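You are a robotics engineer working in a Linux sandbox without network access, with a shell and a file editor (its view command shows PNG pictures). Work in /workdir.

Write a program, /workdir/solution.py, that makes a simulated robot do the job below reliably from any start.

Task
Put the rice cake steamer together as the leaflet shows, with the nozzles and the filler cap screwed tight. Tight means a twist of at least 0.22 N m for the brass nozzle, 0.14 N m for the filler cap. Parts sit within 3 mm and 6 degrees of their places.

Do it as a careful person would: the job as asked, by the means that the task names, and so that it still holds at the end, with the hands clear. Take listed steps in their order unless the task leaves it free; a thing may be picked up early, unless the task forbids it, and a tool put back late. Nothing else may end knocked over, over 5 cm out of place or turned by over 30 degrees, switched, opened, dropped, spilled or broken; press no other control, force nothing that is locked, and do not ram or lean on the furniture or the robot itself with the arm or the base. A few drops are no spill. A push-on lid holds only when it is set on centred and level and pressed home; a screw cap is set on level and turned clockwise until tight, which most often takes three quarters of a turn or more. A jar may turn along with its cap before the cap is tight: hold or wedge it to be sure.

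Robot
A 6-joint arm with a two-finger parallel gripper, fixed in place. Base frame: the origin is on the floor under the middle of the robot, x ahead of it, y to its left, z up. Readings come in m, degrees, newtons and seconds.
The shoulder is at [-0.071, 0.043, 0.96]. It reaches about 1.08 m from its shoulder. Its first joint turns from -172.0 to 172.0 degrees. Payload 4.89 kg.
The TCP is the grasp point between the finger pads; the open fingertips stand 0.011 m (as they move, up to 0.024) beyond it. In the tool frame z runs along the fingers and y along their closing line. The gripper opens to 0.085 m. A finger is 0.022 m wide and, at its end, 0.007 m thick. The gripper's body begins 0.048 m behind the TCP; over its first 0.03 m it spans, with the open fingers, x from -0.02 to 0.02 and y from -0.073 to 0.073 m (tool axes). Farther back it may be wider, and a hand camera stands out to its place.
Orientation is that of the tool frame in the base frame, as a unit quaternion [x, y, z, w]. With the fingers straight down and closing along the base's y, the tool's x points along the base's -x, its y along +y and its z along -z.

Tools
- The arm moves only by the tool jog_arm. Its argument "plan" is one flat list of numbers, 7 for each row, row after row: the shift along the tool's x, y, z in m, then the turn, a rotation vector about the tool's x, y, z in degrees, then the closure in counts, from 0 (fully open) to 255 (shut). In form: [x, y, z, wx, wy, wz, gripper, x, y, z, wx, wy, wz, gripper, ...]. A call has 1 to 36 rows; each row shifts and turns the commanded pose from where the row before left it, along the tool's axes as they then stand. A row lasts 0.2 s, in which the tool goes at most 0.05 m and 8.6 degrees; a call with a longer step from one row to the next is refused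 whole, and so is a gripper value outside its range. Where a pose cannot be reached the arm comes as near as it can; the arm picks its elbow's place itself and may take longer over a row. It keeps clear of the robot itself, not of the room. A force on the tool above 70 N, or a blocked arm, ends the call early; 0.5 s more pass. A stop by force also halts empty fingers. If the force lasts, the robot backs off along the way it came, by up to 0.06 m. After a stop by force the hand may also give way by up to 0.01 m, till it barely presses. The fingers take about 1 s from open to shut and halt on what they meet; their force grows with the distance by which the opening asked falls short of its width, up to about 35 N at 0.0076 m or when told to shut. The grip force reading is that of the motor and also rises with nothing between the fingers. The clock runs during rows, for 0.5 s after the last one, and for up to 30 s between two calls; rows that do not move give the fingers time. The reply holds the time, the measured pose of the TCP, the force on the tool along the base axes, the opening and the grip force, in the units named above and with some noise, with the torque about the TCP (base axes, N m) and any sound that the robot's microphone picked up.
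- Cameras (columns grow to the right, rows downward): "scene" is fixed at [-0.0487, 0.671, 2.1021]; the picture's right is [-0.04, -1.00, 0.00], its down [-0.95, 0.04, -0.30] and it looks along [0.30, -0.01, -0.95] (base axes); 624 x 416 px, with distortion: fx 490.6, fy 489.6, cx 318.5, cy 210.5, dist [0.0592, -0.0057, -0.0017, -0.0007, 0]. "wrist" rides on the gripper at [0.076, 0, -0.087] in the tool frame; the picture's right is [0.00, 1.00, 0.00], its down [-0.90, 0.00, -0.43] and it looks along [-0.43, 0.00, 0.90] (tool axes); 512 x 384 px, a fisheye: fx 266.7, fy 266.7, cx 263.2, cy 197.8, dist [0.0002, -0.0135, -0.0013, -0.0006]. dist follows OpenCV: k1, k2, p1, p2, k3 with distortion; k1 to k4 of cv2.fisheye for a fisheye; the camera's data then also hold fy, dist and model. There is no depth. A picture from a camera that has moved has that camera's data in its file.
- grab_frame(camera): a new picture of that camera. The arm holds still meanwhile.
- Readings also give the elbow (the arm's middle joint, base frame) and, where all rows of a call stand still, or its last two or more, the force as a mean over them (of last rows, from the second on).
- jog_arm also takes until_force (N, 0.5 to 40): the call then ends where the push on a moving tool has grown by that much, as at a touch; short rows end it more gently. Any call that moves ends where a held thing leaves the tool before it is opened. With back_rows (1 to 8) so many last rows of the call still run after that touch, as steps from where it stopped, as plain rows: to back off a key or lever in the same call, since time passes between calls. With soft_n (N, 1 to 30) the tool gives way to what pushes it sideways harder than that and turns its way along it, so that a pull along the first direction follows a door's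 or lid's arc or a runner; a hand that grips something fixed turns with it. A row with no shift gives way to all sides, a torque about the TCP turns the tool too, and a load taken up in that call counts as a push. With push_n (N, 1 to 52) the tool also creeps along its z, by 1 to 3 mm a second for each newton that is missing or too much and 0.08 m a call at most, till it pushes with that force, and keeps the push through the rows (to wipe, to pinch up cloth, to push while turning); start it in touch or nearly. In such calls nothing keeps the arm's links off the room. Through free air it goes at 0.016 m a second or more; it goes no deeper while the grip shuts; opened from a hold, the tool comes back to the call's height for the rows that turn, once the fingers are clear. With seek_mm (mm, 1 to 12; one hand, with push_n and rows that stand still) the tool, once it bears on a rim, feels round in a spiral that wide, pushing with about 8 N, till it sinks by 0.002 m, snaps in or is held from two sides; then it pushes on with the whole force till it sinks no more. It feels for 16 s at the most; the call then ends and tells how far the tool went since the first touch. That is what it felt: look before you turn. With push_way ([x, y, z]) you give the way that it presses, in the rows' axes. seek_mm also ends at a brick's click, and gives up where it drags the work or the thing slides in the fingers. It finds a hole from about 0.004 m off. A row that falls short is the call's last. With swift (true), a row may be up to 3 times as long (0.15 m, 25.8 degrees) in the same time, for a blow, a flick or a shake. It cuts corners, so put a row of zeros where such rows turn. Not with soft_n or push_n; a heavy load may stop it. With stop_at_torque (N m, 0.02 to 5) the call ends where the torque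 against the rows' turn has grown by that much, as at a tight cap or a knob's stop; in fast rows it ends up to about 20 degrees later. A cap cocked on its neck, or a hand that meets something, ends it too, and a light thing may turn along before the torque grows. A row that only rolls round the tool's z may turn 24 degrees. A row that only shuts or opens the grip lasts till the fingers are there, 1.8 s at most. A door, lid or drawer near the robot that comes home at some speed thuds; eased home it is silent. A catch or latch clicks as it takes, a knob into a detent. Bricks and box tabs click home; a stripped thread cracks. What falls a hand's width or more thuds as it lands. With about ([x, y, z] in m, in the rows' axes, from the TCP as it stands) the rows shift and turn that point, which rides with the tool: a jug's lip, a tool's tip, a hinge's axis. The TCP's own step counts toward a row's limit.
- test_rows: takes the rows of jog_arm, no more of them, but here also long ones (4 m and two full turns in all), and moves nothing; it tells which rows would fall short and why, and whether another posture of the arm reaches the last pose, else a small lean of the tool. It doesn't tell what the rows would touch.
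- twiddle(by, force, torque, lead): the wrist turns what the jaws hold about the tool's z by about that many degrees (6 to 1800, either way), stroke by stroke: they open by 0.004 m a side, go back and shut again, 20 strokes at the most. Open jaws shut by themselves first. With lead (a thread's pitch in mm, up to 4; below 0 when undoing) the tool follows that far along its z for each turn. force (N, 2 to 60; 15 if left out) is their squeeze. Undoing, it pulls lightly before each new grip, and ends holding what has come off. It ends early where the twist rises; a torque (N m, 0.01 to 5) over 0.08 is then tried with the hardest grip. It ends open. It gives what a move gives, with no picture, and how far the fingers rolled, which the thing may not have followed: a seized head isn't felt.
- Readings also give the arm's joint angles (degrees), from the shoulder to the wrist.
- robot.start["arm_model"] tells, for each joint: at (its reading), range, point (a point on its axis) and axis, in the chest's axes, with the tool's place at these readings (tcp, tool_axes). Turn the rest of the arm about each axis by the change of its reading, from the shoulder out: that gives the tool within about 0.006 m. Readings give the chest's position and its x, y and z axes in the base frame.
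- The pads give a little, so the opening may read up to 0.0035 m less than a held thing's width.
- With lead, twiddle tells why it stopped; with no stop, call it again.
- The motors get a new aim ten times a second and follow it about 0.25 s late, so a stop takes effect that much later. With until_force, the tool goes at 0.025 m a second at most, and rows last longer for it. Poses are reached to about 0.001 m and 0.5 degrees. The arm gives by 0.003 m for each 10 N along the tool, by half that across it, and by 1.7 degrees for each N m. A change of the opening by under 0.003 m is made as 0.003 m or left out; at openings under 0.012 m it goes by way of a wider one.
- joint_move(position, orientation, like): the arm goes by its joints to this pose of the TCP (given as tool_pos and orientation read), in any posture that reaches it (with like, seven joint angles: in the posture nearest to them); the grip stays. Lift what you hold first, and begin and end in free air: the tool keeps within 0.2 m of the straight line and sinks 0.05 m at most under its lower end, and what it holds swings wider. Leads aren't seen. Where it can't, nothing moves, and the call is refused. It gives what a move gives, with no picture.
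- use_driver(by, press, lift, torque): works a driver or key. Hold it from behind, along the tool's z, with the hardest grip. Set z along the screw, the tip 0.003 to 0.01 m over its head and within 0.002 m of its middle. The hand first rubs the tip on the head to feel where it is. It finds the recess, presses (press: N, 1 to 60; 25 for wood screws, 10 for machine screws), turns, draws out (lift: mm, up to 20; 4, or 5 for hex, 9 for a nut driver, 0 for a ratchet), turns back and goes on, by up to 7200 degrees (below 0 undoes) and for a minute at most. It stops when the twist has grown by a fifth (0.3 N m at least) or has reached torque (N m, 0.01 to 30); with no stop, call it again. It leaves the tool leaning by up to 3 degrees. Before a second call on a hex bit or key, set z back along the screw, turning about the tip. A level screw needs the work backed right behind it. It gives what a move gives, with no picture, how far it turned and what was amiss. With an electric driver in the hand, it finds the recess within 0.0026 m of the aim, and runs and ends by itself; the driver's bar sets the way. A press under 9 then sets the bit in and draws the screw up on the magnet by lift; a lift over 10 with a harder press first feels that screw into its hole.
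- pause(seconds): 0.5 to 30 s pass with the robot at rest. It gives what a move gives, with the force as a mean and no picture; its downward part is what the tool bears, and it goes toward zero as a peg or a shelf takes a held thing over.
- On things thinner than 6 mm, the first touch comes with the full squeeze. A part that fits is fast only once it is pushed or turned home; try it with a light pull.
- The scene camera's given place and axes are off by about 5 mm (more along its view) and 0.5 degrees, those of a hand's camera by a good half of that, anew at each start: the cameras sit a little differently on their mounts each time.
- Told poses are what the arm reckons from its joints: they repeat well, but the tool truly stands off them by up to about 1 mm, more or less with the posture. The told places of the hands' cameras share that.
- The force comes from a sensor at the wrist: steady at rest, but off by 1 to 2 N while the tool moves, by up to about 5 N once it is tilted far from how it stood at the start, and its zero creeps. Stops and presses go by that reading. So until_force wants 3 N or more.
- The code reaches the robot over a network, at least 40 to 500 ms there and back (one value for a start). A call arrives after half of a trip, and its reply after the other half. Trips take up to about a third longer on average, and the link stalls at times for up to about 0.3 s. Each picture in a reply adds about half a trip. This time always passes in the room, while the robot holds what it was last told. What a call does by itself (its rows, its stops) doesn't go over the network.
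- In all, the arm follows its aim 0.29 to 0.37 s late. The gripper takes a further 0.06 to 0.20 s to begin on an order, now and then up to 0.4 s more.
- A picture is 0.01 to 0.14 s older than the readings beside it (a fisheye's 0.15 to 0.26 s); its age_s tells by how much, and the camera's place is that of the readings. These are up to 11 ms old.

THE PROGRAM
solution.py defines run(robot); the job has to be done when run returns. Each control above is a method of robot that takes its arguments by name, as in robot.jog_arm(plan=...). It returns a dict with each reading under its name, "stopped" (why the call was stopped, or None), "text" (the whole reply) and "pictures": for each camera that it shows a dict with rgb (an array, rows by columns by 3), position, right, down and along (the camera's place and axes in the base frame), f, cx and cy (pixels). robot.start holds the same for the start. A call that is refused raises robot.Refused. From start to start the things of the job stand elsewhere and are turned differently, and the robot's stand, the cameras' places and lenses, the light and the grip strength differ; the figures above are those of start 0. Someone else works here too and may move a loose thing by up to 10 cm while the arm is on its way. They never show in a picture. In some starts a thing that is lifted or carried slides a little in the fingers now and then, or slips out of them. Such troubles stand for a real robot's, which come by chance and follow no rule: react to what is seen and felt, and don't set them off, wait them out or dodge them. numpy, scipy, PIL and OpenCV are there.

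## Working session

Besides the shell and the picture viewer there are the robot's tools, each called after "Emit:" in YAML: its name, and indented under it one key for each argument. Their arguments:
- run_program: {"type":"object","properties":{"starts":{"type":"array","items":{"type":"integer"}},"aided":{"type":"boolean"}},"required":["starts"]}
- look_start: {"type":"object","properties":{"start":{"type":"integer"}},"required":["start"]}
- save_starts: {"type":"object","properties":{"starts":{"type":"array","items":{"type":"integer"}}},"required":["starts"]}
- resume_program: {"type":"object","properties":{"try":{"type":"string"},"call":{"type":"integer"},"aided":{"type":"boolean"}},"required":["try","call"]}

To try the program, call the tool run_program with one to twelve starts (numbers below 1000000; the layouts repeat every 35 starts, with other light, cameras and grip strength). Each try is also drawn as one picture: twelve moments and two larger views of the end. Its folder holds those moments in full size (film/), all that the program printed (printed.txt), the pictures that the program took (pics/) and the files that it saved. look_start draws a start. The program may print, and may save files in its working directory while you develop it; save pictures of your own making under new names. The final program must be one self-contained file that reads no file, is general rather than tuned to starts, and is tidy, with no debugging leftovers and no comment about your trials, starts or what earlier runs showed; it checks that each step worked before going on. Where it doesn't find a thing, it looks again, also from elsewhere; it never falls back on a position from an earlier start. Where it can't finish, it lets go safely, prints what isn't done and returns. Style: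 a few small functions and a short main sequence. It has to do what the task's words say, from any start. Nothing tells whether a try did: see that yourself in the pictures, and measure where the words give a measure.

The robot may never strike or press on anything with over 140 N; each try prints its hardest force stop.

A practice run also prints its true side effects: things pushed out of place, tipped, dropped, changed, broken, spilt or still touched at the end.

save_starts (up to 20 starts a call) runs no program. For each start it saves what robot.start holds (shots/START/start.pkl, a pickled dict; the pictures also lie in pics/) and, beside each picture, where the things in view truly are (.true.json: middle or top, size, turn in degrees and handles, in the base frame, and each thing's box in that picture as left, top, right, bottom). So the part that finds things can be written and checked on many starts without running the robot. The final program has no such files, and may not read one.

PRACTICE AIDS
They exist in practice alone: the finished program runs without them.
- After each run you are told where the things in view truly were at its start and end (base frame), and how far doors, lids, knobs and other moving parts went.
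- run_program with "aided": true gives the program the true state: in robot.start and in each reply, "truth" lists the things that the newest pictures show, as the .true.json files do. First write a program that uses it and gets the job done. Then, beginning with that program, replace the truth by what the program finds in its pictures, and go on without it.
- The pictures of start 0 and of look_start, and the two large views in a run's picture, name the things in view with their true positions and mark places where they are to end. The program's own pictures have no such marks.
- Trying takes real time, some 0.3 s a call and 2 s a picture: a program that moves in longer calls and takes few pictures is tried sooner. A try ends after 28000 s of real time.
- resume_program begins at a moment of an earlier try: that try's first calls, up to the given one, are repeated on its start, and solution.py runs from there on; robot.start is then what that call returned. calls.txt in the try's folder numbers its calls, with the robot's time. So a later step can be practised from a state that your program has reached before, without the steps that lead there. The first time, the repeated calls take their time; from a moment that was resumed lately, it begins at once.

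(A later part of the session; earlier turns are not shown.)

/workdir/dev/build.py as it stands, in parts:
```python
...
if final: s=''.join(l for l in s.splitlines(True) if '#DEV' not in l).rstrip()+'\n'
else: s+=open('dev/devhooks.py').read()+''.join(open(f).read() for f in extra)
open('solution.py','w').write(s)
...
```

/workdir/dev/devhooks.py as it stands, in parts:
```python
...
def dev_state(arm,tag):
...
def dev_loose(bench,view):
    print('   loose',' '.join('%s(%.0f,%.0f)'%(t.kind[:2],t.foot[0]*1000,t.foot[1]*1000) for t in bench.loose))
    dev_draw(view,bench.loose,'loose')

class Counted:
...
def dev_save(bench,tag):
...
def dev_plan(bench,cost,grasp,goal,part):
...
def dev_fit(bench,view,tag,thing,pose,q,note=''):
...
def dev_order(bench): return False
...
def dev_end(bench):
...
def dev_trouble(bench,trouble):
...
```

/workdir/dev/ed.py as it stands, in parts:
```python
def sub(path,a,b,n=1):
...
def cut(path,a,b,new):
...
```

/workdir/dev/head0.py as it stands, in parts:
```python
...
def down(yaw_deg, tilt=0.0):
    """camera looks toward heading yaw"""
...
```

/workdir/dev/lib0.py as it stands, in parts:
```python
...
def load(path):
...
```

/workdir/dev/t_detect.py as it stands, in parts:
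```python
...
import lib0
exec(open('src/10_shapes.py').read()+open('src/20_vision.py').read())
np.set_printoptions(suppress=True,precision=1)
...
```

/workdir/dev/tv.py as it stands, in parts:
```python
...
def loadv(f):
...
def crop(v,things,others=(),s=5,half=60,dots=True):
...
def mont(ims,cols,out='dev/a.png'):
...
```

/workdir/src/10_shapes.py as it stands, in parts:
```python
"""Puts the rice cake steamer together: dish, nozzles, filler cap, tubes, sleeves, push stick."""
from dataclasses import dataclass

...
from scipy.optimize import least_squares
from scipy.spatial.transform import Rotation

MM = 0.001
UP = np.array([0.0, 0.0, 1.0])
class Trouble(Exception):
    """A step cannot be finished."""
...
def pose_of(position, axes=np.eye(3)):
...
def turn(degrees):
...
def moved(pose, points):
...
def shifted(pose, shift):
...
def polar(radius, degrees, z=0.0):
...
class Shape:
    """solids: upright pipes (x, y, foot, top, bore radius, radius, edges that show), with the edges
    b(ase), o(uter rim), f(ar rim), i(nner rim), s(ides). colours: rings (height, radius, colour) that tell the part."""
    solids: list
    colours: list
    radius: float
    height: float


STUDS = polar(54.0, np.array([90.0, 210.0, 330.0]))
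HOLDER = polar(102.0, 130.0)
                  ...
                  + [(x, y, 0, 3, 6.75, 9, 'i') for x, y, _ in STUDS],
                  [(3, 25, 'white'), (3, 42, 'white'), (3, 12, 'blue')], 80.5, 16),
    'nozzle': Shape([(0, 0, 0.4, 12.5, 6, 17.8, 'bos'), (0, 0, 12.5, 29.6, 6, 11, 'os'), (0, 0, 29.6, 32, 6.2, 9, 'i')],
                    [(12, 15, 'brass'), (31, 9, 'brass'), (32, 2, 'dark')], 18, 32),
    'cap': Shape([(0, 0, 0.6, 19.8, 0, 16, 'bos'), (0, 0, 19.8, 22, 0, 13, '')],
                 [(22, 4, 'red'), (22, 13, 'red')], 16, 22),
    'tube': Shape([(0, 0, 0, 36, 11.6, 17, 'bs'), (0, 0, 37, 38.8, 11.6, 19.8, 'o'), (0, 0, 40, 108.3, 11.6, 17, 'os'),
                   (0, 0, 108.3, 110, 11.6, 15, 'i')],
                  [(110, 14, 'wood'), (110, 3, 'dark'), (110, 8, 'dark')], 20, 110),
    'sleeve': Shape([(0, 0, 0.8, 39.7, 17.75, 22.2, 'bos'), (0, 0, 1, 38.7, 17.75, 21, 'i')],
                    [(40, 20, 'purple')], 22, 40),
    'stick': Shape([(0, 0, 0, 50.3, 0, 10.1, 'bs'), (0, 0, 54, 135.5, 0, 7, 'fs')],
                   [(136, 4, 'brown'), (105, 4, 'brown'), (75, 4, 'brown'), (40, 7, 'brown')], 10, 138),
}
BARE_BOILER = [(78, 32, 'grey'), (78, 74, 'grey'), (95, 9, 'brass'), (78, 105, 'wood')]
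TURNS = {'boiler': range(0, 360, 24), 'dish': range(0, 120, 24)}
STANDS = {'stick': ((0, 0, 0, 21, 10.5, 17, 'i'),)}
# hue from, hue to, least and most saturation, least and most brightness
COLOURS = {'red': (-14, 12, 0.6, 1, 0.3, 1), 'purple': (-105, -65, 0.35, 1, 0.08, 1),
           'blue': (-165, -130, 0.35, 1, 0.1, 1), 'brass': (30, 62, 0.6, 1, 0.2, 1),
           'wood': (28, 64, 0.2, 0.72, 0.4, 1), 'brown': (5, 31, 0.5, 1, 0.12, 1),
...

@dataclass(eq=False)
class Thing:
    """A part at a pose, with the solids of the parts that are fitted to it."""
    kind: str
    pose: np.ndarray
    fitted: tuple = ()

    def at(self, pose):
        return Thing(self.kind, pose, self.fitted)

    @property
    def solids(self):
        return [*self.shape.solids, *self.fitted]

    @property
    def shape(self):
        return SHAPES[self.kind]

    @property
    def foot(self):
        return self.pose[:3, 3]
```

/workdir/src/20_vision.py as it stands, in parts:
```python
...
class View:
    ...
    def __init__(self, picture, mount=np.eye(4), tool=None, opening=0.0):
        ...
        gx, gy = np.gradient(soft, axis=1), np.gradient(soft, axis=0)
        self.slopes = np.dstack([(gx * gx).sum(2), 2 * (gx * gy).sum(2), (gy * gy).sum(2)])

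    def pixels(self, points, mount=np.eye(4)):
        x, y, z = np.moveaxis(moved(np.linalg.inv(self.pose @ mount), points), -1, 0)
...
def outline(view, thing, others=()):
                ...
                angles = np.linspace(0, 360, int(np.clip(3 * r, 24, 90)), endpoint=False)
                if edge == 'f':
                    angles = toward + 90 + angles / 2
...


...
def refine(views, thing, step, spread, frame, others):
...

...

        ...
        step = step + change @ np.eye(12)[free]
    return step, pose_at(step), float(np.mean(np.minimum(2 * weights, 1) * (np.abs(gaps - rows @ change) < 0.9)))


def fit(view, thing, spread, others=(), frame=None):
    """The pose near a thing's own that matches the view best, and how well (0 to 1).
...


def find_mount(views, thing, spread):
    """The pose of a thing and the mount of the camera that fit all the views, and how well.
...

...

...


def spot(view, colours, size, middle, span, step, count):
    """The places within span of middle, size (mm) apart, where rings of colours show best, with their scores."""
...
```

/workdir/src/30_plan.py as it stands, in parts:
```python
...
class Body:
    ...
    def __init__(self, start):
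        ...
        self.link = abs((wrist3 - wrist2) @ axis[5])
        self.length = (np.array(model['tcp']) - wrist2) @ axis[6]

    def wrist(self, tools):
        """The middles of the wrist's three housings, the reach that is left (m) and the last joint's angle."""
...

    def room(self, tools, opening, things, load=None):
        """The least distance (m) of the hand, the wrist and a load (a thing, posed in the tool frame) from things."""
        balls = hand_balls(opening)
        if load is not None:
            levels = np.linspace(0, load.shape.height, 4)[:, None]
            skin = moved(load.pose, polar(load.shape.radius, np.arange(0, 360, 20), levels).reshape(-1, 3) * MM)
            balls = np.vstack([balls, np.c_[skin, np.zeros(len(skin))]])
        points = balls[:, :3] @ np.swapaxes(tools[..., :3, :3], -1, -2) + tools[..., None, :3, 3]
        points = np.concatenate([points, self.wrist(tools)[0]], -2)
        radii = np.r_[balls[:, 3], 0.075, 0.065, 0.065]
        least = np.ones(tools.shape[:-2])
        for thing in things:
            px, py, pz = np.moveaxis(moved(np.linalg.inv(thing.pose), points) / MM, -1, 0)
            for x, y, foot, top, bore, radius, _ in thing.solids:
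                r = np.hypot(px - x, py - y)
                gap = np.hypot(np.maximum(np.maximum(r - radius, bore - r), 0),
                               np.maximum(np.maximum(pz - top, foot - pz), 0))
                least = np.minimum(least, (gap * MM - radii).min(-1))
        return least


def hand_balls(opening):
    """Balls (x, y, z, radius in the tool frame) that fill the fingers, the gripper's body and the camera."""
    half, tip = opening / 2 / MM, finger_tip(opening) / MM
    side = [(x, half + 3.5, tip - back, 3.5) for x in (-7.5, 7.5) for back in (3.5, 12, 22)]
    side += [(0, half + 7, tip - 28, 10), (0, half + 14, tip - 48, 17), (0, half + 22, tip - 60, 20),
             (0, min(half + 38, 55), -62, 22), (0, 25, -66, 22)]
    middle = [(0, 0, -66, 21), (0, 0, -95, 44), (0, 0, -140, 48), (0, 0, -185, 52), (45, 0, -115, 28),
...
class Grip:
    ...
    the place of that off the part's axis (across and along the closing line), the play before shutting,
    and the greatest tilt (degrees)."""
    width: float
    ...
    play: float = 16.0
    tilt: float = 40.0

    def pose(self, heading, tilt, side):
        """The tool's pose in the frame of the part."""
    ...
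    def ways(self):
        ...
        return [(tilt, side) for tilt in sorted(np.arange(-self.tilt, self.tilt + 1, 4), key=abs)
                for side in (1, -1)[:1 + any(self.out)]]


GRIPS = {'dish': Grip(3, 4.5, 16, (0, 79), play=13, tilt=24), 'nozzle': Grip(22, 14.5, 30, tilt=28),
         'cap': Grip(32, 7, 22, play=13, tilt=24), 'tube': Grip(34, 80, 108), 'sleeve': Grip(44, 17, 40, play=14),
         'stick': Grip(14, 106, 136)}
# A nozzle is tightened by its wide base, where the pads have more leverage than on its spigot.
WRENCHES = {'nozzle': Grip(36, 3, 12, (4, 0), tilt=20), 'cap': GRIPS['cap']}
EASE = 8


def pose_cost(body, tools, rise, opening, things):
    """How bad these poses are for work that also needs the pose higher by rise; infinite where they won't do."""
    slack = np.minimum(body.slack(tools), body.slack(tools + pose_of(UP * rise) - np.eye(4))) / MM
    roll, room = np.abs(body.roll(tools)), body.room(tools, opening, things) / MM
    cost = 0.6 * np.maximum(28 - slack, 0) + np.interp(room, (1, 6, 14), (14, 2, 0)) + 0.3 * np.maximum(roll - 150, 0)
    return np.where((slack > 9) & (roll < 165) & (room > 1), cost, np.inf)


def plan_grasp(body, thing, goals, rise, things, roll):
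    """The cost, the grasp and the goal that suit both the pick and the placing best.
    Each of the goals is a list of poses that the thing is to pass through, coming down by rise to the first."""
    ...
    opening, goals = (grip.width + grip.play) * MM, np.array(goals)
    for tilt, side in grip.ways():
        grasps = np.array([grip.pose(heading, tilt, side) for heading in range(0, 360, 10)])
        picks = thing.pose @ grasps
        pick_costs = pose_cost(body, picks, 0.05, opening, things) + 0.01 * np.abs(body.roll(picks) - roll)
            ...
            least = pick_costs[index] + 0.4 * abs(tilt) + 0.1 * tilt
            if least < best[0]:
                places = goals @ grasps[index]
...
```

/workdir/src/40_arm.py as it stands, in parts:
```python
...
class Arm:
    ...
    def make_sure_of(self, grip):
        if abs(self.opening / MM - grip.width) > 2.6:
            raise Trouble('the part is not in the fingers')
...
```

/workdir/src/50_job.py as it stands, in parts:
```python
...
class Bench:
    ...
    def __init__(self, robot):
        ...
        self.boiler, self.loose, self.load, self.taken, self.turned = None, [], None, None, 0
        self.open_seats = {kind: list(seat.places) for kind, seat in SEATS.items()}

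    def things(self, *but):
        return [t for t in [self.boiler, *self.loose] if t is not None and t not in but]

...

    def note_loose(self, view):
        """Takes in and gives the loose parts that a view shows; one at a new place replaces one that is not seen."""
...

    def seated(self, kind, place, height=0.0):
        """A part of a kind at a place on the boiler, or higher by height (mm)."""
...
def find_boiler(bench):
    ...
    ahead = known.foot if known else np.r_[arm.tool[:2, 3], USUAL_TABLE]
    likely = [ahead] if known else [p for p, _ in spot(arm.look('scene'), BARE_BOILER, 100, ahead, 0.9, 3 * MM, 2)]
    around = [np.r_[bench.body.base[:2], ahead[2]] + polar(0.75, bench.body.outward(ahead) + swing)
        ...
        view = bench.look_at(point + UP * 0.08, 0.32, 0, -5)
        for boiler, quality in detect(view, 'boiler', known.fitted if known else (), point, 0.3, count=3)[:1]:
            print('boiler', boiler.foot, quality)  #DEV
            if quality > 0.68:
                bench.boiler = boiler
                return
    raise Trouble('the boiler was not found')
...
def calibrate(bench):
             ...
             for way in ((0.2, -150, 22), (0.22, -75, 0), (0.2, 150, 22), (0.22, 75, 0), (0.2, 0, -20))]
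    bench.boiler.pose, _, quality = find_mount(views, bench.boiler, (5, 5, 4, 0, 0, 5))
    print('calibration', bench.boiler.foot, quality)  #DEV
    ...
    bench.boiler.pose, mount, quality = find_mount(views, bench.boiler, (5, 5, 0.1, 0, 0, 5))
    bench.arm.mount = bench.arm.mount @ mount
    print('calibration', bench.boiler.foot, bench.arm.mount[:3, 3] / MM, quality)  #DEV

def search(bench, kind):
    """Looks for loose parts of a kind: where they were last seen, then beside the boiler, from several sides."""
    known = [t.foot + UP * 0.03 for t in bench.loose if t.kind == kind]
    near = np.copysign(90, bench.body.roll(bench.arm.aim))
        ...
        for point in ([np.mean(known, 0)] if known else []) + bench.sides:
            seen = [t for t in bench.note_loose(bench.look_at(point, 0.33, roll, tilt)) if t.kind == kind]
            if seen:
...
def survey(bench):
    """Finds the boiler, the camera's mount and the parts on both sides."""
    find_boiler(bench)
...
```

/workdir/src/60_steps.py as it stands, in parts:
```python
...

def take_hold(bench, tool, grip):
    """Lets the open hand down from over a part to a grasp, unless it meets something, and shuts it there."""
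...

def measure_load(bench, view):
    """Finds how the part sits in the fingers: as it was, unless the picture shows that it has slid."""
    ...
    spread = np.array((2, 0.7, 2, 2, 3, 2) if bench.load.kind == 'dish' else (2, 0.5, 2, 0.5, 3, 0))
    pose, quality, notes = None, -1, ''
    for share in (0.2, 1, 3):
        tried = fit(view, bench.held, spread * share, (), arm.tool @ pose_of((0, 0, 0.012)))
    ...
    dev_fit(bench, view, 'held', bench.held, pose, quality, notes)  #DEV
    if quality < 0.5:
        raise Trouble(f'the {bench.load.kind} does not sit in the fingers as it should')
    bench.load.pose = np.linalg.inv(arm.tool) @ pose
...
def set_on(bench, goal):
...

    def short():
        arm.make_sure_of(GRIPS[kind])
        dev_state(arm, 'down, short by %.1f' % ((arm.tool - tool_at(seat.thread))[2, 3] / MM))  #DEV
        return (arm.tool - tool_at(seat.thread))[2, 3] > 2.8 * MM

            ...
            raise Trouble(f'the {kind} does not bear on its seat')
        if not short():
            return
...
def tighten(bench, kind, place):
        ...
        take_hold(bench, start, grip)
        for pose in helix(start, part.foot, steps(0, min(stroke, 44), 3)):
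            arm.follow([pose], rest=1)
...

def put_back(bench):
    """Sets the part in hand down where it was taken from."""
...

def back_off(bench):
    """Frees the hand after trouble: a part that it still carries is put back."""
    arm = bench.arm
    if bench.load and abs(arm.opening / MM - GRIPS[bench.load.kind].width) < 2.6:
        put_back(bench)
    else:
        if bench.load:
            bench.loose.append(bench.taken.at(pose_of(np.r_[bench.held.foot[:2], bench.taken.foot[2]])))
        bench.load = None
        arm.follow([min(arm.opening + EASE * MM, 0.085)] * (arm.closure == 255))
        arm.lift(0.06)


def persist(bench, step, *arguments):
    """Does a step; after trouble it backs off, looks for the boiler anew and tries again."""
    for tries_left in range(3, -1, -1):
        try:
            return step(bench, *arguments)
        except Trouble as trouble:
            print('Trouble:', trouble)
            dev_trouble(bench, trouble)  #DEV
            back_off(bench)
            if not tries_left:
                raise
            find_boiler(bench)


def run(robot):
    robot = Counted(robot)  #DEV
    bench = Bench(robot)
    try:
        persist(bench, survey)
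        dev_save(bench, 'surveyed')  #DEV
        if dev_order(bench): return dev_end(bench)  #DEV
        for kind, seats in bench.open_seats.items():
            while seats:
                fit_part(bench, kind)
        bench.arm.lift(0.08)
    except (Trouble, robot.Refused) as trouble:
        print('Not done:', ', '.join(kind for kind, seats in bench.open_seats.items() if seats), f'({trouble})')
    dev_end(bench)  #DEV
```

View /workdir/dev/a.png

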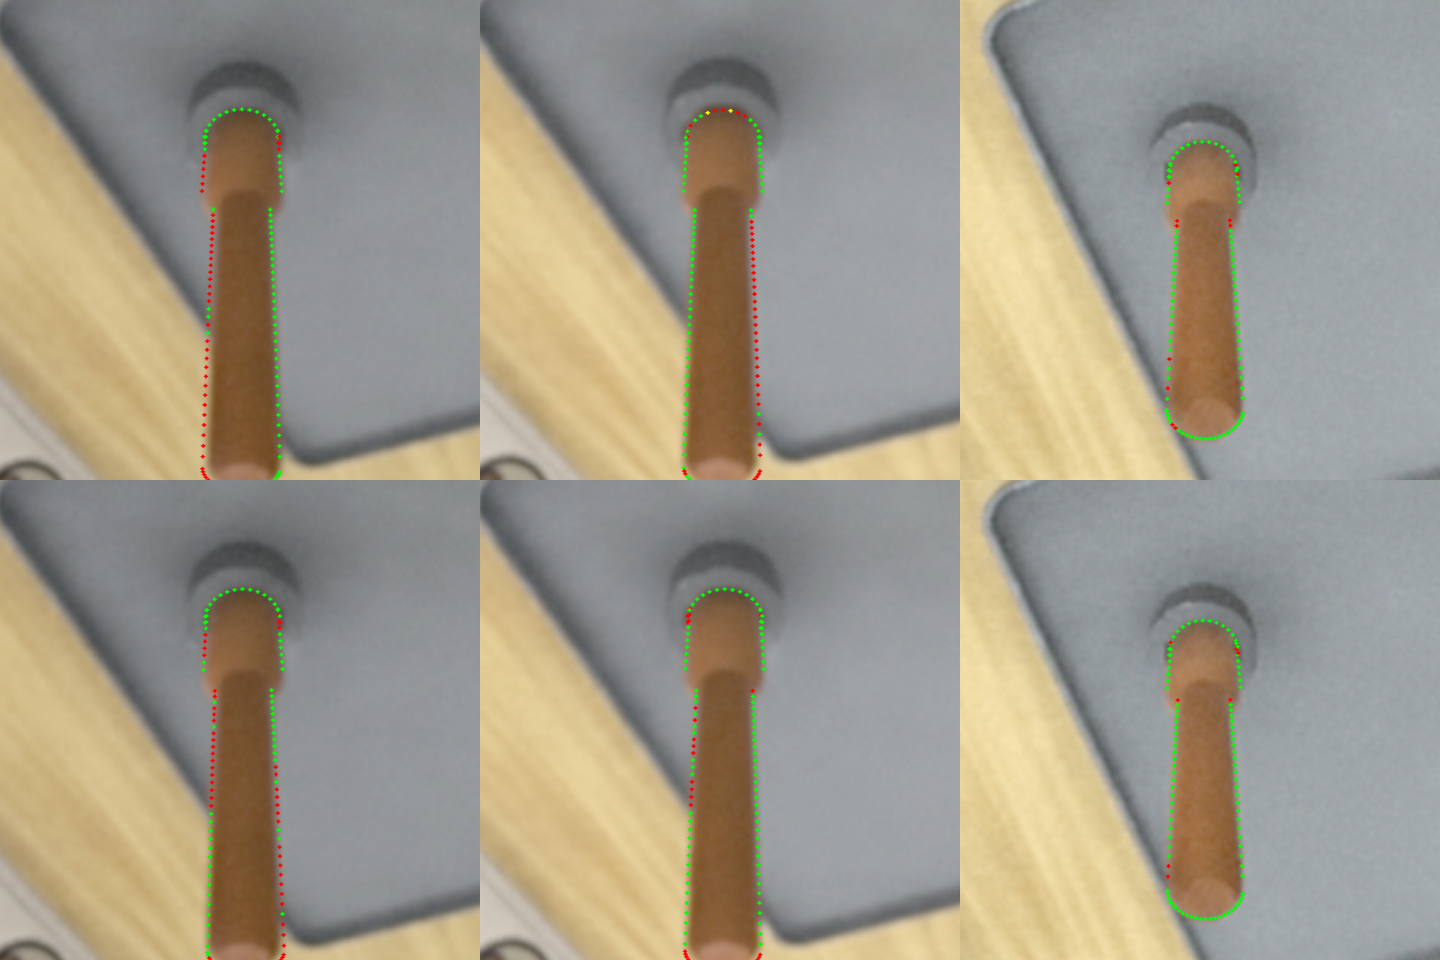

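```bash
cd /workdir; cp -r src dev/src_014; cat dev/ed.py; cat > dev/e1.py <<'E'
import sys; sys.path.insert(0,'dev')
from ed import *
S='src/10_shapes.py'
sub(S,"from scipy.spatial.transform","from scipy.spatial import ConvexHull\nfrom scipy.spatial.transform")
sub(S,'''    b(ase), o(uter rim), f(ar rim), i(nner rim), s(ides). colours: rings (height, radius, colour) that tell the part."""
    solids: list
    colours: list
    radius: float
    height: float
''','''    b(ase), o(uter rim), f(ar rim), i(nner rim), s(ides). colours: rings (height, radius, colour) that tell the part.
    flank: the radius of the side that shows when it lies."""
    solids: list
    colours: list
    radius: float
    height: float
    flank: float = 0.0
''')
sub(S,"(3, 12, 'blue')], 80.5, 16)","(3, 12, 'vivid')], 80.5, 16)")
sub(S,"(32, 2, 'dark')], 18, 32)","(32, 2, 'dark')], 18, 32, 12)")
sub(S,"(22, 13, 'red')], 16, 22)","(22, 13, 'red')], 16, 22, 16)")
sub(S,"(110, 8, 'dark')], 20, 110)","(110, 8, 'dark')], 20, 110, 17)")
sub(S,"[(40, 20, 'purple')], 22, 40)","[(40, 20, 'purple')], 22, 40, 22)")
sub(S,"(40, 7, 'brown')], 10, 138),\n","(40, 7, 'brown')], 10, 138, 8),\n    'stand': Shape([(0, 0, 0, 21, 10.5, 17, 'i')], [], 17, 21),\n")
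sub(S,"STANDS = {'stick': ((0, 0, 0, 21, 10.5, 17, 'i'),)}\n","""STANDS = {'stick': [tuple(SHAPES['stand'].solids), ()]}
# The holder's mouth and the handles' grips tell which way the boiler faces.
MARKS = {'dark': HOLDER + polar(5, np.arange(0, 360, 60), 64),
         'brown': np.array([(x, y, 58) for x in (-114, 114) for y in (-10, 0, 10)])}
""")
sub(S,"'blue': (-165, -130, 0.35, 1, 0.1, 1)","'vivid': (-180, 180, 0.3, 1, 0.1, 1)")
cut(S,"@dataclass(eq=False)","    def at(self",'''@dataclass(eq=False)
class Thing:
    """A part at a pose, with the solids of the parts that are fitted to it, and the view that it was found in."""
    kind: str
    pose: np.ndarray
    fitted: tuple = ()
    view: object = None

''')
open(S,'a').write('''
    @property
    def middle(self):
        return self.pose @ pose_of(UP * self.shape.height / 2 * MM)

    @property
    def lying(self):
        return lean_of(self.pose) > 45

    def skin(self, sag=0.0):
        """Points round the part, and down to sag (mm) under its foot."""
        levels = np.linspace(-sag, self.shape.height, 5)[:, None]
        return moved(self.pose, polar(self.shape.radius, np.arange(0, 360, 20), levels).reshape(-1, 3) * MM)


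def laid(kind, place, heading):
    """A part that lies with its middle over a place on the ground and its top toward heading; its x is up."""
    shape, axes = SHAPES[kind], turn(UP * (heading + 180)) @ turn([0, -90, 0])
    return Thing(kind, pose_of(place + (UP * shape.flank - axes[:, 2] * shape.height / 2) * MM, axes))
''')

V='src/20_vision.py'
sub(V,"(gy * gy).sum(2)])\n","(gy * gy).sum(2)])\n        self.colours['edge'] = np.minimum(np.sqrt((gx * gx + gy * gy).sum(2)) / 0.04, 1)\n")
sub(V,"if edge == 'f':","if edge == 'f' and eye[2] > top:")
sub(V,"    return step, pose_at(step), float(np.mean(np.minimum(2 * weights, 1) * (np.abs(gaps - rows @ change) < 0.9)))",
"""    near = 0.75 + 0.05 / np.linalg.norm(views[0].pose[:3, 3] - thing.middle[:3, 3])
    return step, pose_at(step), float(np.mean(np.minimum(2 * weights, 1) * (np.abs(gaps - rows @ change) < near)))""")
cut(V,"def fit(view","def find_mount",'''def fit(view, thing, spread, others=(), frame=None, also=()):
    """The pose near a thing's own that matches the view (and those in also) best, and how well (0 to 1).
    spread: how far off it may be along (mm) and about (degrees) the axes of frame, else its own."""
    frame = thing.middle if frame is None else frame
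    spread = np.array(spread, float)
    fits = [refine([view, *also], thing, np.r_[step, np.zeros(6)], np.r_[spread, np.zeros(6)], frame, others)[1:]
            for step in best_guesses(view, thing, spread, frame, others)]
    return max(fits, key=lambda f: f[1], default=(thing.pose, 0.0))


def fit_askew(view, thing, others, also=()):
    """As fit, for a thing that may rest on anything at any slant."""
    size = 1 + thing.shape.radius / 80
    for share in (1, 0.5):
        spread = np.array((3 * size, 3 * size, 3 * size, 6, 6, 8 * (thing.kind in TURNS))) * share
        pose, quality = fit(view, thing, spread, others, also=also)
        thing = thing.at(pose)
    return pose, quality


def facing(views, boiler, known=None):
    """Of the three poses that the boiler's studs allow, the one that its marks bear out; in doubt the known one."""
    def score(pose):
        hits = [sample(view.colours[colour], view.pixels(moved(pose, points * MM))[None]).mean()
                for view in views for colour, points in MARKS.items()]
        return np.mean(hits) + (0.3 * (pose[:3, 0] @ known.pose[:3, 0]) if known else 0)

    return max((boiler.pose @ pose_of(np.zeros(3), turn(UP * yaw)) for yaw in (0, 120, 240)), key=score)


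''')
s=open(V).read(); s=s[:s.index("def spot(")]+'''def rings(colours):
    """The pattern of a part that stands."""
    return [(polar(radius, np.arange(0, 360, 5.0), z), colour) for z, radius, colour in colours]


def stripes(shape, heading):
    """The pattern of a part that lies: its colour between two edges."""
    line = polar(np.linspace(-0.45, 0.45, 40) * shape.height, heading, shape.flank)
    aside = polar(shape.flank, heading + 90)
    return [(np.vstack([line - aside / 2, line + aside / 2]), shape.colours[0][2]),
            (line - aside, 'edge'), (line + aside, 'edge')]


def spot(view, patterns, size, middle, span, step, count):
    """The places within span of middle, size (mm) apart, where one of the patterns shows best, each with its score
    and that pattern's number. A pattern is a list of level sets of points (mm) with their colour."""
    ticks = np.arange(-span, span, step)
    grid = np.stack(np.broadcast_arrays(ticks[None, :], ticks[:, None], 0.0), -1) + middle
    planes, scores = {}, np.ones((len(patterns), *grid.shape[:2]), np.float32)
    for score, pattern in zip(scores, patterns):
        for points, colour in pattern:
            z, spots = points[0, 2], np.rint(points[:, 1::-1] * MM / step).astype(int)
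            if (z, colour) not in planes:
                planes[z, colour] = sample(view.colours[colour], view.pixels(grid + UP * z * MM))
            cells = np.abs(spots).max()
            kernel = np.zeros((2 * cells + 1,) * 2, np.float32)
            np.add.at(kernel, tuple(spots.T + cells), 1 / len(spots))
            score *= cv2.filter2D(planes[z, colour], -1, kernel)
    score, found = cv2.GaussianBlur(scores.max(0), (0, 0), 1.0), []
    for _ in range(count):
        row, column = np.unravel_index(score.argmax(), score.shape)
        found.append((grid[row, column], float(score[row, column]), scores[:, row, column].argmax()))
        cv2.circle(score, (int(column), int(row)), int(size * MM / step), 0, -1)
    return found


def best_fits(view, groups, fitter):
    """For each group of guesses at a thing the one that fits best, with its fit; the best first."""
    found = [max(((Thing(guess.kind, pose, guess.fitted, view), quality) for guess in group
                  for pose, quality in [fitter(guess)]), key=lambda f: f[1]) for group in groups]
    return sorted(found, key=lambda f: -f[1])


def upright_guesses(view, kind, extras, middle, span, count):
    shape = SHAPES[kind]
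    return [[Thing(kind, pose_of(place, turn(UP * yaw)), fitted) for yaw in TURNS.get(kind, [0]) for fitted in extras]
            for place, score, _ in spot(view, [rings(shape.colours)], 1.2 * shape.radius, middle, span, 1.5 * MM, count)
            if score > 0.12]


def detect(view, kind, extras, middle, span, others=(), count=5):
    """The upright parts of a kind that a view shows within span of middle, each with one of the extra solids."""
    return best_fits(view, upright_guesses(view, kind, extras, middle, span, count),
                     lambda guess: fit(view, guess, (3, 3, 0, 0, 0, 8 * (kind in TURNS)), others))


def detect_astray(view, kind, middle, span, others):
    """The parts of a kind that lean or lie within span of middle."""
    shape, headings = SHAPES[kind], range(0, 180, 6)
    groups = upright_guesses(view, kind, [()], middle, span, 4)
    if shape.flank:
        spots = spot(view, [stripes(shape, heading) for heading in headings], 25, middle, span, 1.5 * MM, 8)
        groups += [[laid(kind, place, headings[number] + flip) for flip in (0, 180)]
                   for place, score, number in spots if score > 0.1]
    return best_fits(view, groups, lambda guess: fit_askew(view, guess, others))
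'''
open(V,'w').write(s)
E
python3 dev/e1.py; ls runs/013_start1/v*trouble* runs/013_start16/v*trouble* | head -20; grep -n "TROUBLE" -A1 runs/013_start1/printed.txt | grep -o "('bamboo tube'[^)]*97)" | head -2
```

```text
def sub(path,a,b,n=1):
    s=open(path).read(); assert s.count(a)>=1,(path,a); open(path,'w').write(s.replace(a,b) if n==0 else s.replace(a,b,n))
def cut(path,a,b,new):
    s=open(path).read(); i=s.index(a); j=s.index(b,i) if b else len(s); open(path,'w').write(s[:i]+new+s[j:])
runs/013_start1/v030_trouble_wrist.jpg
runs/013_start1/v030_trouble_wrist.pkl
runs/013_start1/v031_trouble_scene.jpg
runs/013_start1/v031_trouble_scene.pkl
runs/013_start1/v034_trouble_wrist.jpg
runs/013_start1/v034_trouble_wrist.pkl
runs/013_start1/v035_trouble_scene.jpg
runs/013_start1/v035_trouble_scene.pkl
runs/013_start1/v039_trouble_wrist.jpg
runs/013_start1/v039_trouble_wrist.pkl
runs/013_start1/v040_trouble_scene.jpg
runs/013_start1/v040_trouble_scene.pkl
runs/013_start1/v045_trouble_wrist.jpg
runs/013_start1/v045_trouble_wrist.pkl
runs/013_start1/v046_trouble_scene.jpg
runs/013_start1/v046_trouble_scene.pkl
runs/013_start1/v051_trouble_wrist.jpg
runs/013_start1/v051_trouble_wrist.pkl
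runs/013_start1/v052_trouble_scene.jpg
runs/013_start1/v052_trouble_scene.pkl
('bamboo tube', [0.701, 0.484, 0.767], 97)
('bamboo tube', [0.701, 0.484, 0.767], 97)
```

```bash
cd /workdir; cat > dev/e2.py <<'E'
import sys; sys.path.insert(0,'dev')
from ed import *
P='src/30_plan.py'
sub(P,"        self.length = (np.array(model['tcp']) - wrist2) @ axis[6]\n","        self.length = (np.array(model['tcp']) - wrist2) @ axis[6]\n        self.ground = 0.0\n")
cut(P,"    def room(self","def hand_balls",'''    def room(self, tools, opening, things, load=None):
        """The least distance (m) of the hand, the wrist and a load (a thing, posed in the tool frame) from things
        and, but for the fingers, from the ground."""
        balls = hand_balls(opening)
        if load is not None:
            balls = np.vstack([balls, np.pad(load.skin(GRIPS[load.kind].sag), ((0, 0), (0, 1)))])
        points = balls[:, :3] @ np.swapaxes(tools[..., :3, :3], -1, -2) + tools[..., None, :3, 3]
        points = np.concatenate([points, self.wrist(tools)[0]], -2)
        radii = np.r_[balls[:, 3], 0.075, 0.065, 0.065]
        heights = (points[..., 2] - radii - self.ground)[..., (radii == 0) | (radii > 0.012)]
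        return np.minimum(clearance(points, radii, things), heights.min(-1))


def clearance(points, radii, things):
    """The least distance (m) of a set of balls from things."""
    least = np.ones(points.shape[:-2])
    for thing in things:
        px, py, pz = np.moveaxis(moved(np.linalg.inv(thing.pose), points) / MM, -1, 0)
        for x, y, foot, top, bore, radius, _ in thing.solids:
            r = np.hypot(px - x, py - y)
            gap = np.hypot(np.maximum(np.maximum(r - radius, bore - r), 0),
                           np.maximum(np.maximum(pz - top, foot - pz), 0))
            least = np.minimum(least, (gap * MM - radii).min(-1))
    return least


''')
sub(P,'''    and the greatest tilt (degrees)."""''','''    the greatest tilt (degrees), and how far the part may sag when it is carried."""''')
sub(P,"    tilt: float = 40.0\n","    tilt: float = 40.0\n    sag: float = 0.0\n")
sub(P,'''                for side in (1, -1)[:1 + any(self.out)]]
''','''                for side in (1, -1)[:1 + any(self.out)]]

    def across(self, lean, side):
        """The tool's pose in the frame of a part that lies: the hand leans toward its top, the camera on either side."""
        sin, cos = np.sin(np.radians(lean)), np.cos(np.radians(lean))
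        tip = np.array((11 * abs(sin) - min(self.width / 2 - 2, 12), 0, self.low + 11 * cos)) * MM
        axes = hand_axes(90 + 90 * side, side * (90 - lean))
        return pose_of(tip - finger_tip(self.width * MM) * axes[:, 2], axes)

    def choices(self, part):
        """Sets of grasps for a part, each with a cost."""
        if part.lying:
            return [(0.2 * abs(lean - 45), np.array([self.across(lean, side)]))
                    for lean in (45, 50, 40, 35, 30, 25, 10, 0, -10, -20) for side in (1, -1)]
        return [(abs(tilt) * (1.0 if self.sag else 0.4) + 0.1 * tilt,
                 np.array([self.pose(heading, tilt, side) for heading in range(0, 360, 10)]))
                for tilt, side in self.ways()]

    def holds(self, opening):
        return -2.2 < opening / MM - self.width < 6
''')
sub(P,"'dish': Grip(3, 4.5, 16, (0, 79), play=13, tilt=24), 'nozzle'","'dish': Grip(3, 3, 16, (0, 79), play=13, tilt=24, sag=40), 'nozzle'")
cut(P,"    for tilt, side in grip.ways():\n        grasps = np.array([grip.pose(heading, tilt, side) for heading in range(0, 360, 10)])\n        picks","            if least < best[0]",'''    for cost, grasps in grip.choices(thing):
        picks = thing.pose @ grasps
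        pick_costs = pose_cost(body, picks, 0.05, opening, things) + 0.01 * np.abs(body.roll(picks) - roll)
        for index in np.argsort(pick_costs)[:36 if any(grip.out) else 1]:
            least = pick_costs[index] + cost
''')
A='src/40_arm.py'
sub(A,"if abs(self.opening / MM - grip.width) > 2.6:","if not grip.holds(self.opening):")
J='src/50_job.py'
sub(J,"""        self.open_seats = {kind""","""        self.stands, self.trays = [], []
        self.open_seats = {kind""")
sub(J,"[self.boiler, *self.loose] if","[self.boiler, *self.loose, *self.stands] if")
cut(J,"    def note_loose","    def seated",'''    def note_loose(self, view, wanted=None):
        """Takes in and gives the loose parts that a view shows; one at a new place replaces one that is not seen."""
        middle = np.r_[view.pose[:2, 3] + 0.3 * view.pose[:2, 2] * (view.pose[2, 3] - self.table), self.table + TRAY]
        seen = []
        for kind, seats in self.open_seats.items():
            def others_than(parts, candidates):
                return [t for t in candidates if all(apart(t.middle, p.middle) > 1.7 * t.shape.radius * MM for p in parts)]

            def take_in(fits):
                for part, quality in fits:
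                    if quality > GOOD_FIT and apart(part.middle, self.boiler.pose) > 0.1 and len(found) < len(seats):
                        found.extend(others_than(found, [part]))

            found, known = [], [t for t in self.loose if t.kind == kind]
            take_in(detect(view, kind, STANDS.get(kind, [()]), middle, 0.28, [self.boiler], len(seats) + 2 * bool(seats)))
            missed = [t for t in others_than(found, known) if view.shows(t.skin(), self.things(t)).all()]
            if len(found) < len(seats) and (missed or kind == wanted):
                take_in(detect_astray(view, kind, middle, 0.28, [self.boiler]))
            unseen = sorted(others_than(found, known), key=lambda t: len(outline(view, t)[0]))
            self.loose = [t for t in self.loose if t.kind != kind] + (found + unseen)[:len(seats)]
            seen += found
        dev_loose(self, view)  #DEV
        return seen

    def open_places(self, part, lying):
        """The clearest poses on the trays where a part could stand, or else lie with its top toward the robot."""
        rated, things = [], self.things(part)
        for tray in self.trays:
            xs, ys = (np.arange(low, high, 0.02) for low, high in zip(tray.min_bound, tray.max_bound))
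            for place in (np.array((x, y, self.table + TRAY)) for x in xs for y in ys):
                for there in ([laid(part.kind, place, self.body.outward(place) + 180 + swing) for swing in (-50, 0, 50)]
                              if lying else [part.at(pose_of(place))]):
                    skin = there.skin()
                    if (skin[:, :2] @ tray.equations[:, :2].T + tray.equations[:, 2]).max() < 0.003:
                        gap = min(clearance(skin, 0, things), 0.07)
                        rated += [(gap - 0.1 * np.linalg.norm(place - self.body.base), there.pose)] * int(gap > 0.02)
        return np.array([pose @ pose_of(np.zeros(3), turn(UP * yaw))
                         for _, pose in sorted(rated, key=lambda r: -r[0])[:200 if lying else 20]
                         for yaw in range(0, 1 if lying else 360, 20)]).reshape(-1, 4, 4)

''')
sub(J,"[p for p, _ in spot(arm.look('scene'), BARE_BOILER, 100, ahead, 0.9, 3 * MM, 2)]","[place for place, *_ in\n                                    spot(arm.look('scene'), [rings(BARE_BOILER)], 100, ahead, 0.9, 3 * MM, 2)]")
sub(J,"known.fitted if known else (), point","[known.fitted if known else ()], point")
sub(J,"                bench.boiler = boiler\n","                bench.boiler = boiler.at(facing([view], boiler, known))\n")
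sub(J,"    bench.boiler.pose, _, quality = find_mount","    bench.boiler.pose = facing(views, bench.boiler)\n    bench.boiler.pose, _, quality = find_mount")
sub(J,"    bench.arm.mount = bench.arm.mount @ mount\n","    bench.arm.mount, bench.body.ground = bench.arm.mount @ mount, bench.table + TRAY\n")
sub(J,"known = [t.foot + UP * 0.03 for t in bench.loose if t.kind == kind]","known = [np.r_[t.middle[:2, 3], bench.table + 0.035] for t in bench.loose if t.kind == kind]")
sub(J,"bench.note_loose(bench.look_at(point, 0.33, roll, tilt)) if","bench.note_loose(bench.look_at(point, 0.33, roll, tilt), kind) if")
sub(J,"the camera's mount and the parts on both sides.","the camera's mount, the parts on both sides and the ground that they take up on their trays.")
open(J,'a').write('''    groups = [[t.skin()[:, :2] for t in bench.loose if np.linalg.norm(t.foot - side) < 0.25] for side in bench.sides]
    bench.trays = [ConvexHull(np.vstack(group)) for group in groups if group]
''')
T='src/60_steps.py'
cut(T,"def take_hold","def measure_load",'''def take_hold(bench, tool, grip, touch=0):
    """Lets the open hand down from over a part to a grasp and shuts it there. Within touch mm of the grasp
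    the fingertips may meet the ground, and then stay just over it."""
    arm, up = bench.arm, np.cross(np.cross(tool[:3, 1], UP), tool[:3, 1])
    heights = steps((arm.aim - tool)[2, 3] / up[2] / MM, touch, 5) + steps(touch, -2 * bool(grip.sag), 1.3)
    if not arm.follow([shifted(tool, up * height * MM) for height in heights], until_force=5):
        if not touch or (arm.tool - tool)[2, 3] > touch * MM:
            raise Trouble('something is in the way of the fingers')
        dev_state(arm, 'touched %.1f' % ((arm.tool - tool)[2, 3] / MM))  #DEV
        arm.follow([shifted(arm.aim, up * (finger_tip(grip.width * MM) - finger_tip(arm.opening) + 0.4 * MM))])
    arm.shut_on(grip)
    dev_state(arm, 'shut')  #DEV


def pick_up(bench, part, grasp):
    """Has a close look at a loose part, takes it and lifts it."""
    arm, grip, others = bench.arm, GRIPS[part.kind], bench.things(part)
    tool = part.pose @ grasp
    up = np.cross(np.cross(tool[:3, 1], UP), tool[:3, 1])
    bench.travel(shifted(tool, up * (45 if part.lying else part.shape.height - grip.low + 22) * MM),
                 (grip.width + grip.play) * MM)
    view = arm.look()
    pose, quality = fit(view, part, (2, 2, 0.3, 0, 0, 2 * (part.kind in TURNS)), others)
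    dev_fit(bench, view, 'pick', part, pose, quality)  #DEV
    if quality < 0.85 or lean_of(pose) > 1:
        askew = fit_askew(view, part, others, [part.view] * bool(part.view))
        dev_fit(bench, view, 'askew', part, *askew)  #DEV
        if askew[1] > quality + 0.08 or lean_of(pose) > 1:
            pose, quality = askew
    if quality < 0.6:
        raise Trouble(f'the {part.kind} is no longer where it was')
    part.pose = pose
    take_hold(bench, pose @ grasp, grip, 6 * (part.lying or part.kind == 'dish'))
    bench.loose.remove(part)
    bench.stands += [Thing('stand', pose)] * bool(part.fitted)
    bench.taken, bench.load = Thing(part.kind, pose), Thing(part.kind, np.linalg.inv(arm.tool) @ pose)
    bench.load.pose[1, 3] = np.linalg.inv(grasp)[1, 3]
    arm.lift(0.028)


def put_down(bench):
    """Sets the part in hand down on a tray, upright if the grasp allows it; else where it was taken from."""
    arm, kind, pose = bench.arm, bench.load.kind, bench.taken.pose
    for lying in (False, True):
        places = bench.open_places(bench.load, lying)
        costs = pose_cost(bench.body, places @ np.linalg.inv(bench.load.pose), 0.035,
                          arm.opening + EASE * MM, bench.things())
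        if np.isfinite(costs).any():
            pose = places[np.argmin(costs + np.linspace(0, 3, len(costs)))]
            break
    tool = pose @ np.linalg.inv(bench.load.pose)
    bench.travel(shifted(tool, UP * 0.035))
    arm.follow([shifted(tool, UP * h * MM) for h in steps(35, 8, 5) + steps(8, -12, 1.3)], until_force=4)
    dev_state(arm, 'put down %s lean %.0f off %.1f' % (pose[:3, 3], lean_of(pose), (arm.tool - tool)[2, 3] / MM))  #DEV
    bench.loose.append(bench.held)
    let_go(bench, kind, GRIPS[kind])


def make_way(bench, part):
    """Sets a part down anew in the open, or, if the hand cannot get at it, a neighbour of it."""
    for thing in sorted(bench.loose, key=lambda t: apart(t.middle, part.middle))[:4]:
        for lying in (False, True)[:1 + thing.lying]:
            cost, grasp, goal = plan_grasp(bench.body, thing, bench.open_places(thing, lying)[:, None], 0.035,
                                           bench.things(thing), bench.body.roll(bench.arm.tool))
            if cost < np.inf:
                dev_plan(bench, cost, grasp, goal, thing)  #DEV
                pick_up(bench, thing, grasp)
                measure_load(bench, bench.arm.look(), 0)
                return put_down(bench)
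    raise Trouble(f'the {part.kind} cannot be reached')


def fetch(bench, kind, place):
    """Picks up a loose part of a kind, after standing up fallen ones and making room.
    Gives the pose that it is to take, in the boiler's frame."""
    for _ in range(6):
        parts = sorted(search(bench, kind), key=lambda part: not part.lying)
        if not parts[0].lying:
            plans = [(*plan_grasp(bench.body, part, goals_at(bench, kind, place), (SEATS[kind].entry + 15) * MM,
                                  bench.things(part), bench.body.roll(bench.arm.tool)), part) for part in parts]
            cost, grasp, goal, part = min(plans, key=lambda plan: plan[0])
            if cost < np.inf:
                dev_plan(bench, cost, grasp, goal, part)  #DEV
                pick_up(bench, part, grasp)
                return np.linalg.inv(bench.boiler.pose) @ goal
        make_way(bench, parts[0])
    raise Trouble(f'no {kind} can be taken to its seat')


''')
sub(T,"def measure_load(bench, view):","def measure_load(bench, view, enough=0.5):")
sub(T,"    pose, quality, notes = None, -1, ''\n","    pose, quality = None, -1\n    notes = ''  #DEV\n")
sub(T,"    if quality < 0.5:\n","    if quality < enough:\n")
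sub(T,"    def short():\n","    def seated():\n")
sub(T,"return (arm.tool - tool_at(seat.thread))[2, 3] > 2.8 * MM","return abs((arm.tool - tool_at(seat.thread))[2, 3]) < 2.8 * MM")
sub(T,"if not short():","if seated():",0)
sub(T,"steps(0, min(stroke, 44), 3)","steps(0, min(stroke, 44), 2)")
cut(T,"def put_back",None,'''def back_off(bench):
    """Frees the hand after trouble: a part that it still carries is set down."""
    arm = bench.arm
    arm.follow([], rest=3)
    if bench.load and arm.opening > 0.8 * MM:
        return put_down(bench)
    if bench.load:
        bench.loose.append(bench.taken.at(shifted(bench.taken.pose, (bench.held.foot - bench.taken.foot) * (1, 1, 0))))
    bench.load = None
    arm.follow([min(arm.opening + EASE * MM, 0.085)] * (arm.closure == 255))
    arm.lift(0.06)


def persist(bench, step, *arguments):
    """Does a step; after trouble it backs off, looks for the boiler anew and tries again."""
    for attempt in range(6):
        try:
            if attempt:
                back_off(bench)
                find_boiler(bench)
            return step(bench, *arguments)
        except (Trouble, bench.arm.robot.Refused) as trouble:
            print('Trouble:', trouble)
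            dev_trouble(bench, trouble)  #DEV
    raise Trouble(f'{step.__name__} did not work')


def run(robot):
    robot = Counted(robot)  #DEV
    bench = Bench(robot)
    try:
        persist(bench, survey)
        dev_save(bench, 'surveyed')  #DEV
        if dev_order(bench): return dev_end(bench)  #DEV
        for kind, seats in bench.open_seats.items():
            while seats:
                fit_part(bench, kind)
    except Trouble:
        print('Not done:', ', '.join(kind for kind, seats in bench.open_seats.items() if seats))
    with suppress(Trouble, robot.Refused):
        back_off(bench)
    dev_end(bench)  #DEV
''')
sub('src/10_shapes.py',"from dataclasses","from contextlib import suppress\nfrom dataclasses")
H='dev/devhooks.py'
sub(H,"'%s(%.0f,%.0f)'%(t.kind[:2],t.foot[0]*1000,t.foot[1]*1000)","'%s(%.0f,%.0f%s)'%(t.kind[:2],t.foot[0]*1000,t.foot[1]*1000,' L%.0f'%lean_of(t.pose) if lean_of(t.pose)>1 else '')")
E
python3 dev/e2.py; python3 dev/build.py; cat > dev/t9.py <<'E'
exec(open('dev/tv.py').read())
N={'tube':'bamboo tube','stick':'push stick','dish':'drip dish'}
ims=[]
for run,kind,lo in (('013_start1','tube',36),('013_start16','stick',40),('014_start47','dish',7)):
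    fs=[f for f in sorted(glob.glob(f'runs/{run}/v*loose.pkl')) if int(f.split('/v')[1][:3])>=lo]
    n=0
    for f in fs:
        v,T,O,tr=loadv(f)
        t=[t for t in tr if t['name']==N[kind] and t['tilt']>10]
        if not t: continue
        n+=1
        if n>9: break
        t=t[0]; b=[x for x in tr if 'boiler' in x['name']]
        B=[Thing('boiler',pose_of((*b[0]['centre'][:2],0.74),turn(UP*b[0]['yaw'])))] if b else []
        middle=np.r_[v.pose[:2, 3] + 0.3 * v.pose[:2, 2] * (v.pose[2, 3] - 0.74), 0.744]
        t0=time.time(); F=detect_astray(v,kind,middle,0.28,B)
        print(f[5:-10],'px',v.pixels(np.array(t['centre'])).round(),'t %.1f'%(time.time()-t0),t['tilt'],' | '.join('%.2f %s L%.0f h%.0f'%(q,((p.middle[:3,3]-t['centre'])*1000).round().astype(int),lean_of(p.pose),bearing(p.pose[:3,2])) for p,q in F[:4]))
        if n<=4: ims.append(crop(v,[min(F,key=lambda f:np.linalg.norm(f[0].middle[:3,3]-t['centre']))[0]] if F else [Thing(kind,pose_of(t['centre']))],B,s=3,half=65))
mont(ims,4)
E
python3 dev/t9.py
```

```text
013_start1/v041 px [257. 121.] t 7.3 97 0.92 [-101  135   31] L0 h-153 | 0.91 [-1  0 -2] L96 h125 | 0.74 [ 1 -3 -5] L93 h125 | 0.65 [-253  186   -1] L77 h-42
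013_start1/v047 px [269.  61.] t 5.8 97 0.94 [-97 132  31] L0 h79 | 0.91 [ 0  0 -2] L101 h124 | 0.84 [ 1 -1 -6] L102 h124 | 0.73 [-183  117   31] L14 h-35
013_start1/v053 px [196. 375.] t 5.6 11 0.91 [ 108 -237  -94] L0 h73 | 0.90 [ 205 -368 -127] L101 h124 | 0.86 [ 206 -369 -129] L101 h124 | 0.72 [-111 -139 -128] L101 h176
013_start16/v045 px [229. 109.] t 4.1 103 0.97 [ 0  2 -8] L97 h-115 | 0.91 [ 8 25 51] L2 h122 | 0.79 [ 3 11 51] L16 h77 | 0.76 [  6  16 -12] L93 h-115
013_start16/v046 px [231.  78.] t 3.7 103 0.98 [ 0  1 -8] L95 h-116 | 0.90 [ 5 29 50] L9 h122 | 0.88 [ 6 29 48] L9 h123 | 0.77 [ 1 17 50] L18 h92
013_start16/v047 px [  911. -2113.] t 0.9 103 
013_start16/v048 px [295. 155.] t 4.4 103 0.99 [  1   1 -10] L93 h-117 | 0.78 [  9  14 -13] L91 h-117 | 0.75 [-24 -48 -15] L88 h63 | 0.69 [ -8 -18 -12] L94 h-117
013_start16/v049 px [291. 182.] t 5.7 103 0.99 [  2   0 -10] L92 h-118 | 0.77 [-24 -50 -14] L90 h61 | 0.74 [-30 -63 -16] L79 h64 | 0.72 [ 15  24 -11] L94 h-117
013_start16/v050 px [192. 386.] t 1.1 103 
013_start16/v051 px [254. 176.] t 5.5 103 0.98 [ -2   1 -11] L95 h-114 | 0.91 [11 21 48] L1 h102 | 0.84 [-230  191  -11] L91 h-156 | 0.84 [-26 -51 -14] L94 h65
013_start16/v052 px [314. 151.] t 5.9 103 0.98 [  1   1 -10] L93 h-116 | 0.93 [  0  -2 -13] L101 h-115 | 0.90 [-220  188  -12] L85 h28 | 0.88 [ 3 31 49] L12 h126
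013_start16/v053 px [380. 409.] t 2.8 103 0.77 [-297  324  -10] L83 h-137 | 0.60 [-279  334  -13] L75 h-139 | 0.57 [-260  353  -12] L100 h21 | 0.42 [-234  365   -9] L96 h-159
014_start47/v007 px [179. 179.] t 7.5 24 0.73 [  0   5 -13] L23 h82 | 0.51 [136  38 -39] L11 h63 | 0.48 [ 62 105 -36] L20 h104 | 0.46 [163 148 -36] L11 h105
014_start47/v008 px [232. 365.] t 3.8 24 0.40 [  90 -523  -43] L9 h-37 | 0.38 [ -28 -400  -43] L7 h-132
014_start47/v009 px [197. -33.] t 4.0 24 0.43 [-304 -135  -45] L10 h-150 | 0.39 [-360  -76  -47] L4 h-90
014_start47/v010 px [358. 101.] t 7.0 24 0.92 [ 1  0 -6] L24 h87 | 0.50 [181 140 -36] L7 h-74 | 0.50 [136  27 -41] L14 h41 | 0.46 [ 53  78 -52] L14 h46
014_start47/v011 px [  599. -2179.] t 2.4 24 0.37 [ -72 -390  -40] L5 h156 | 0.36 [ 158 -602  -47] L19 h-144
014_start47/v012 px [320. 292.] t 1.1 24 0.47 [ 44  91 -39] L12 h53
014_start47/v013 px [258.  80.] t 5.5 24 0.82 [  0   1 -11] L24 h82 | 0.58 [280 -20 -39] L9 h-131 | 0.54 [157 128 -43] L5 h-147 | 0.53 [ 74 111 -42] L15 h96
014_start47/v014 px [-1148. -1744.] t 3.2 24 0.47 [ 361 -681  -36] L6 h-101 | 0.41 [ -19 -440  -39] L6 h64
014_start47/v015 px [420. 216.] t 6.7 24 0.81 [ 15  -2 -20] L22 h95 | 0.56 [ 75  80 -34] L26 h60 | 0.40 [-305 -118  -48] L10 h-144 | 0.38 [-380  -53  -44] L6 h-149
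```

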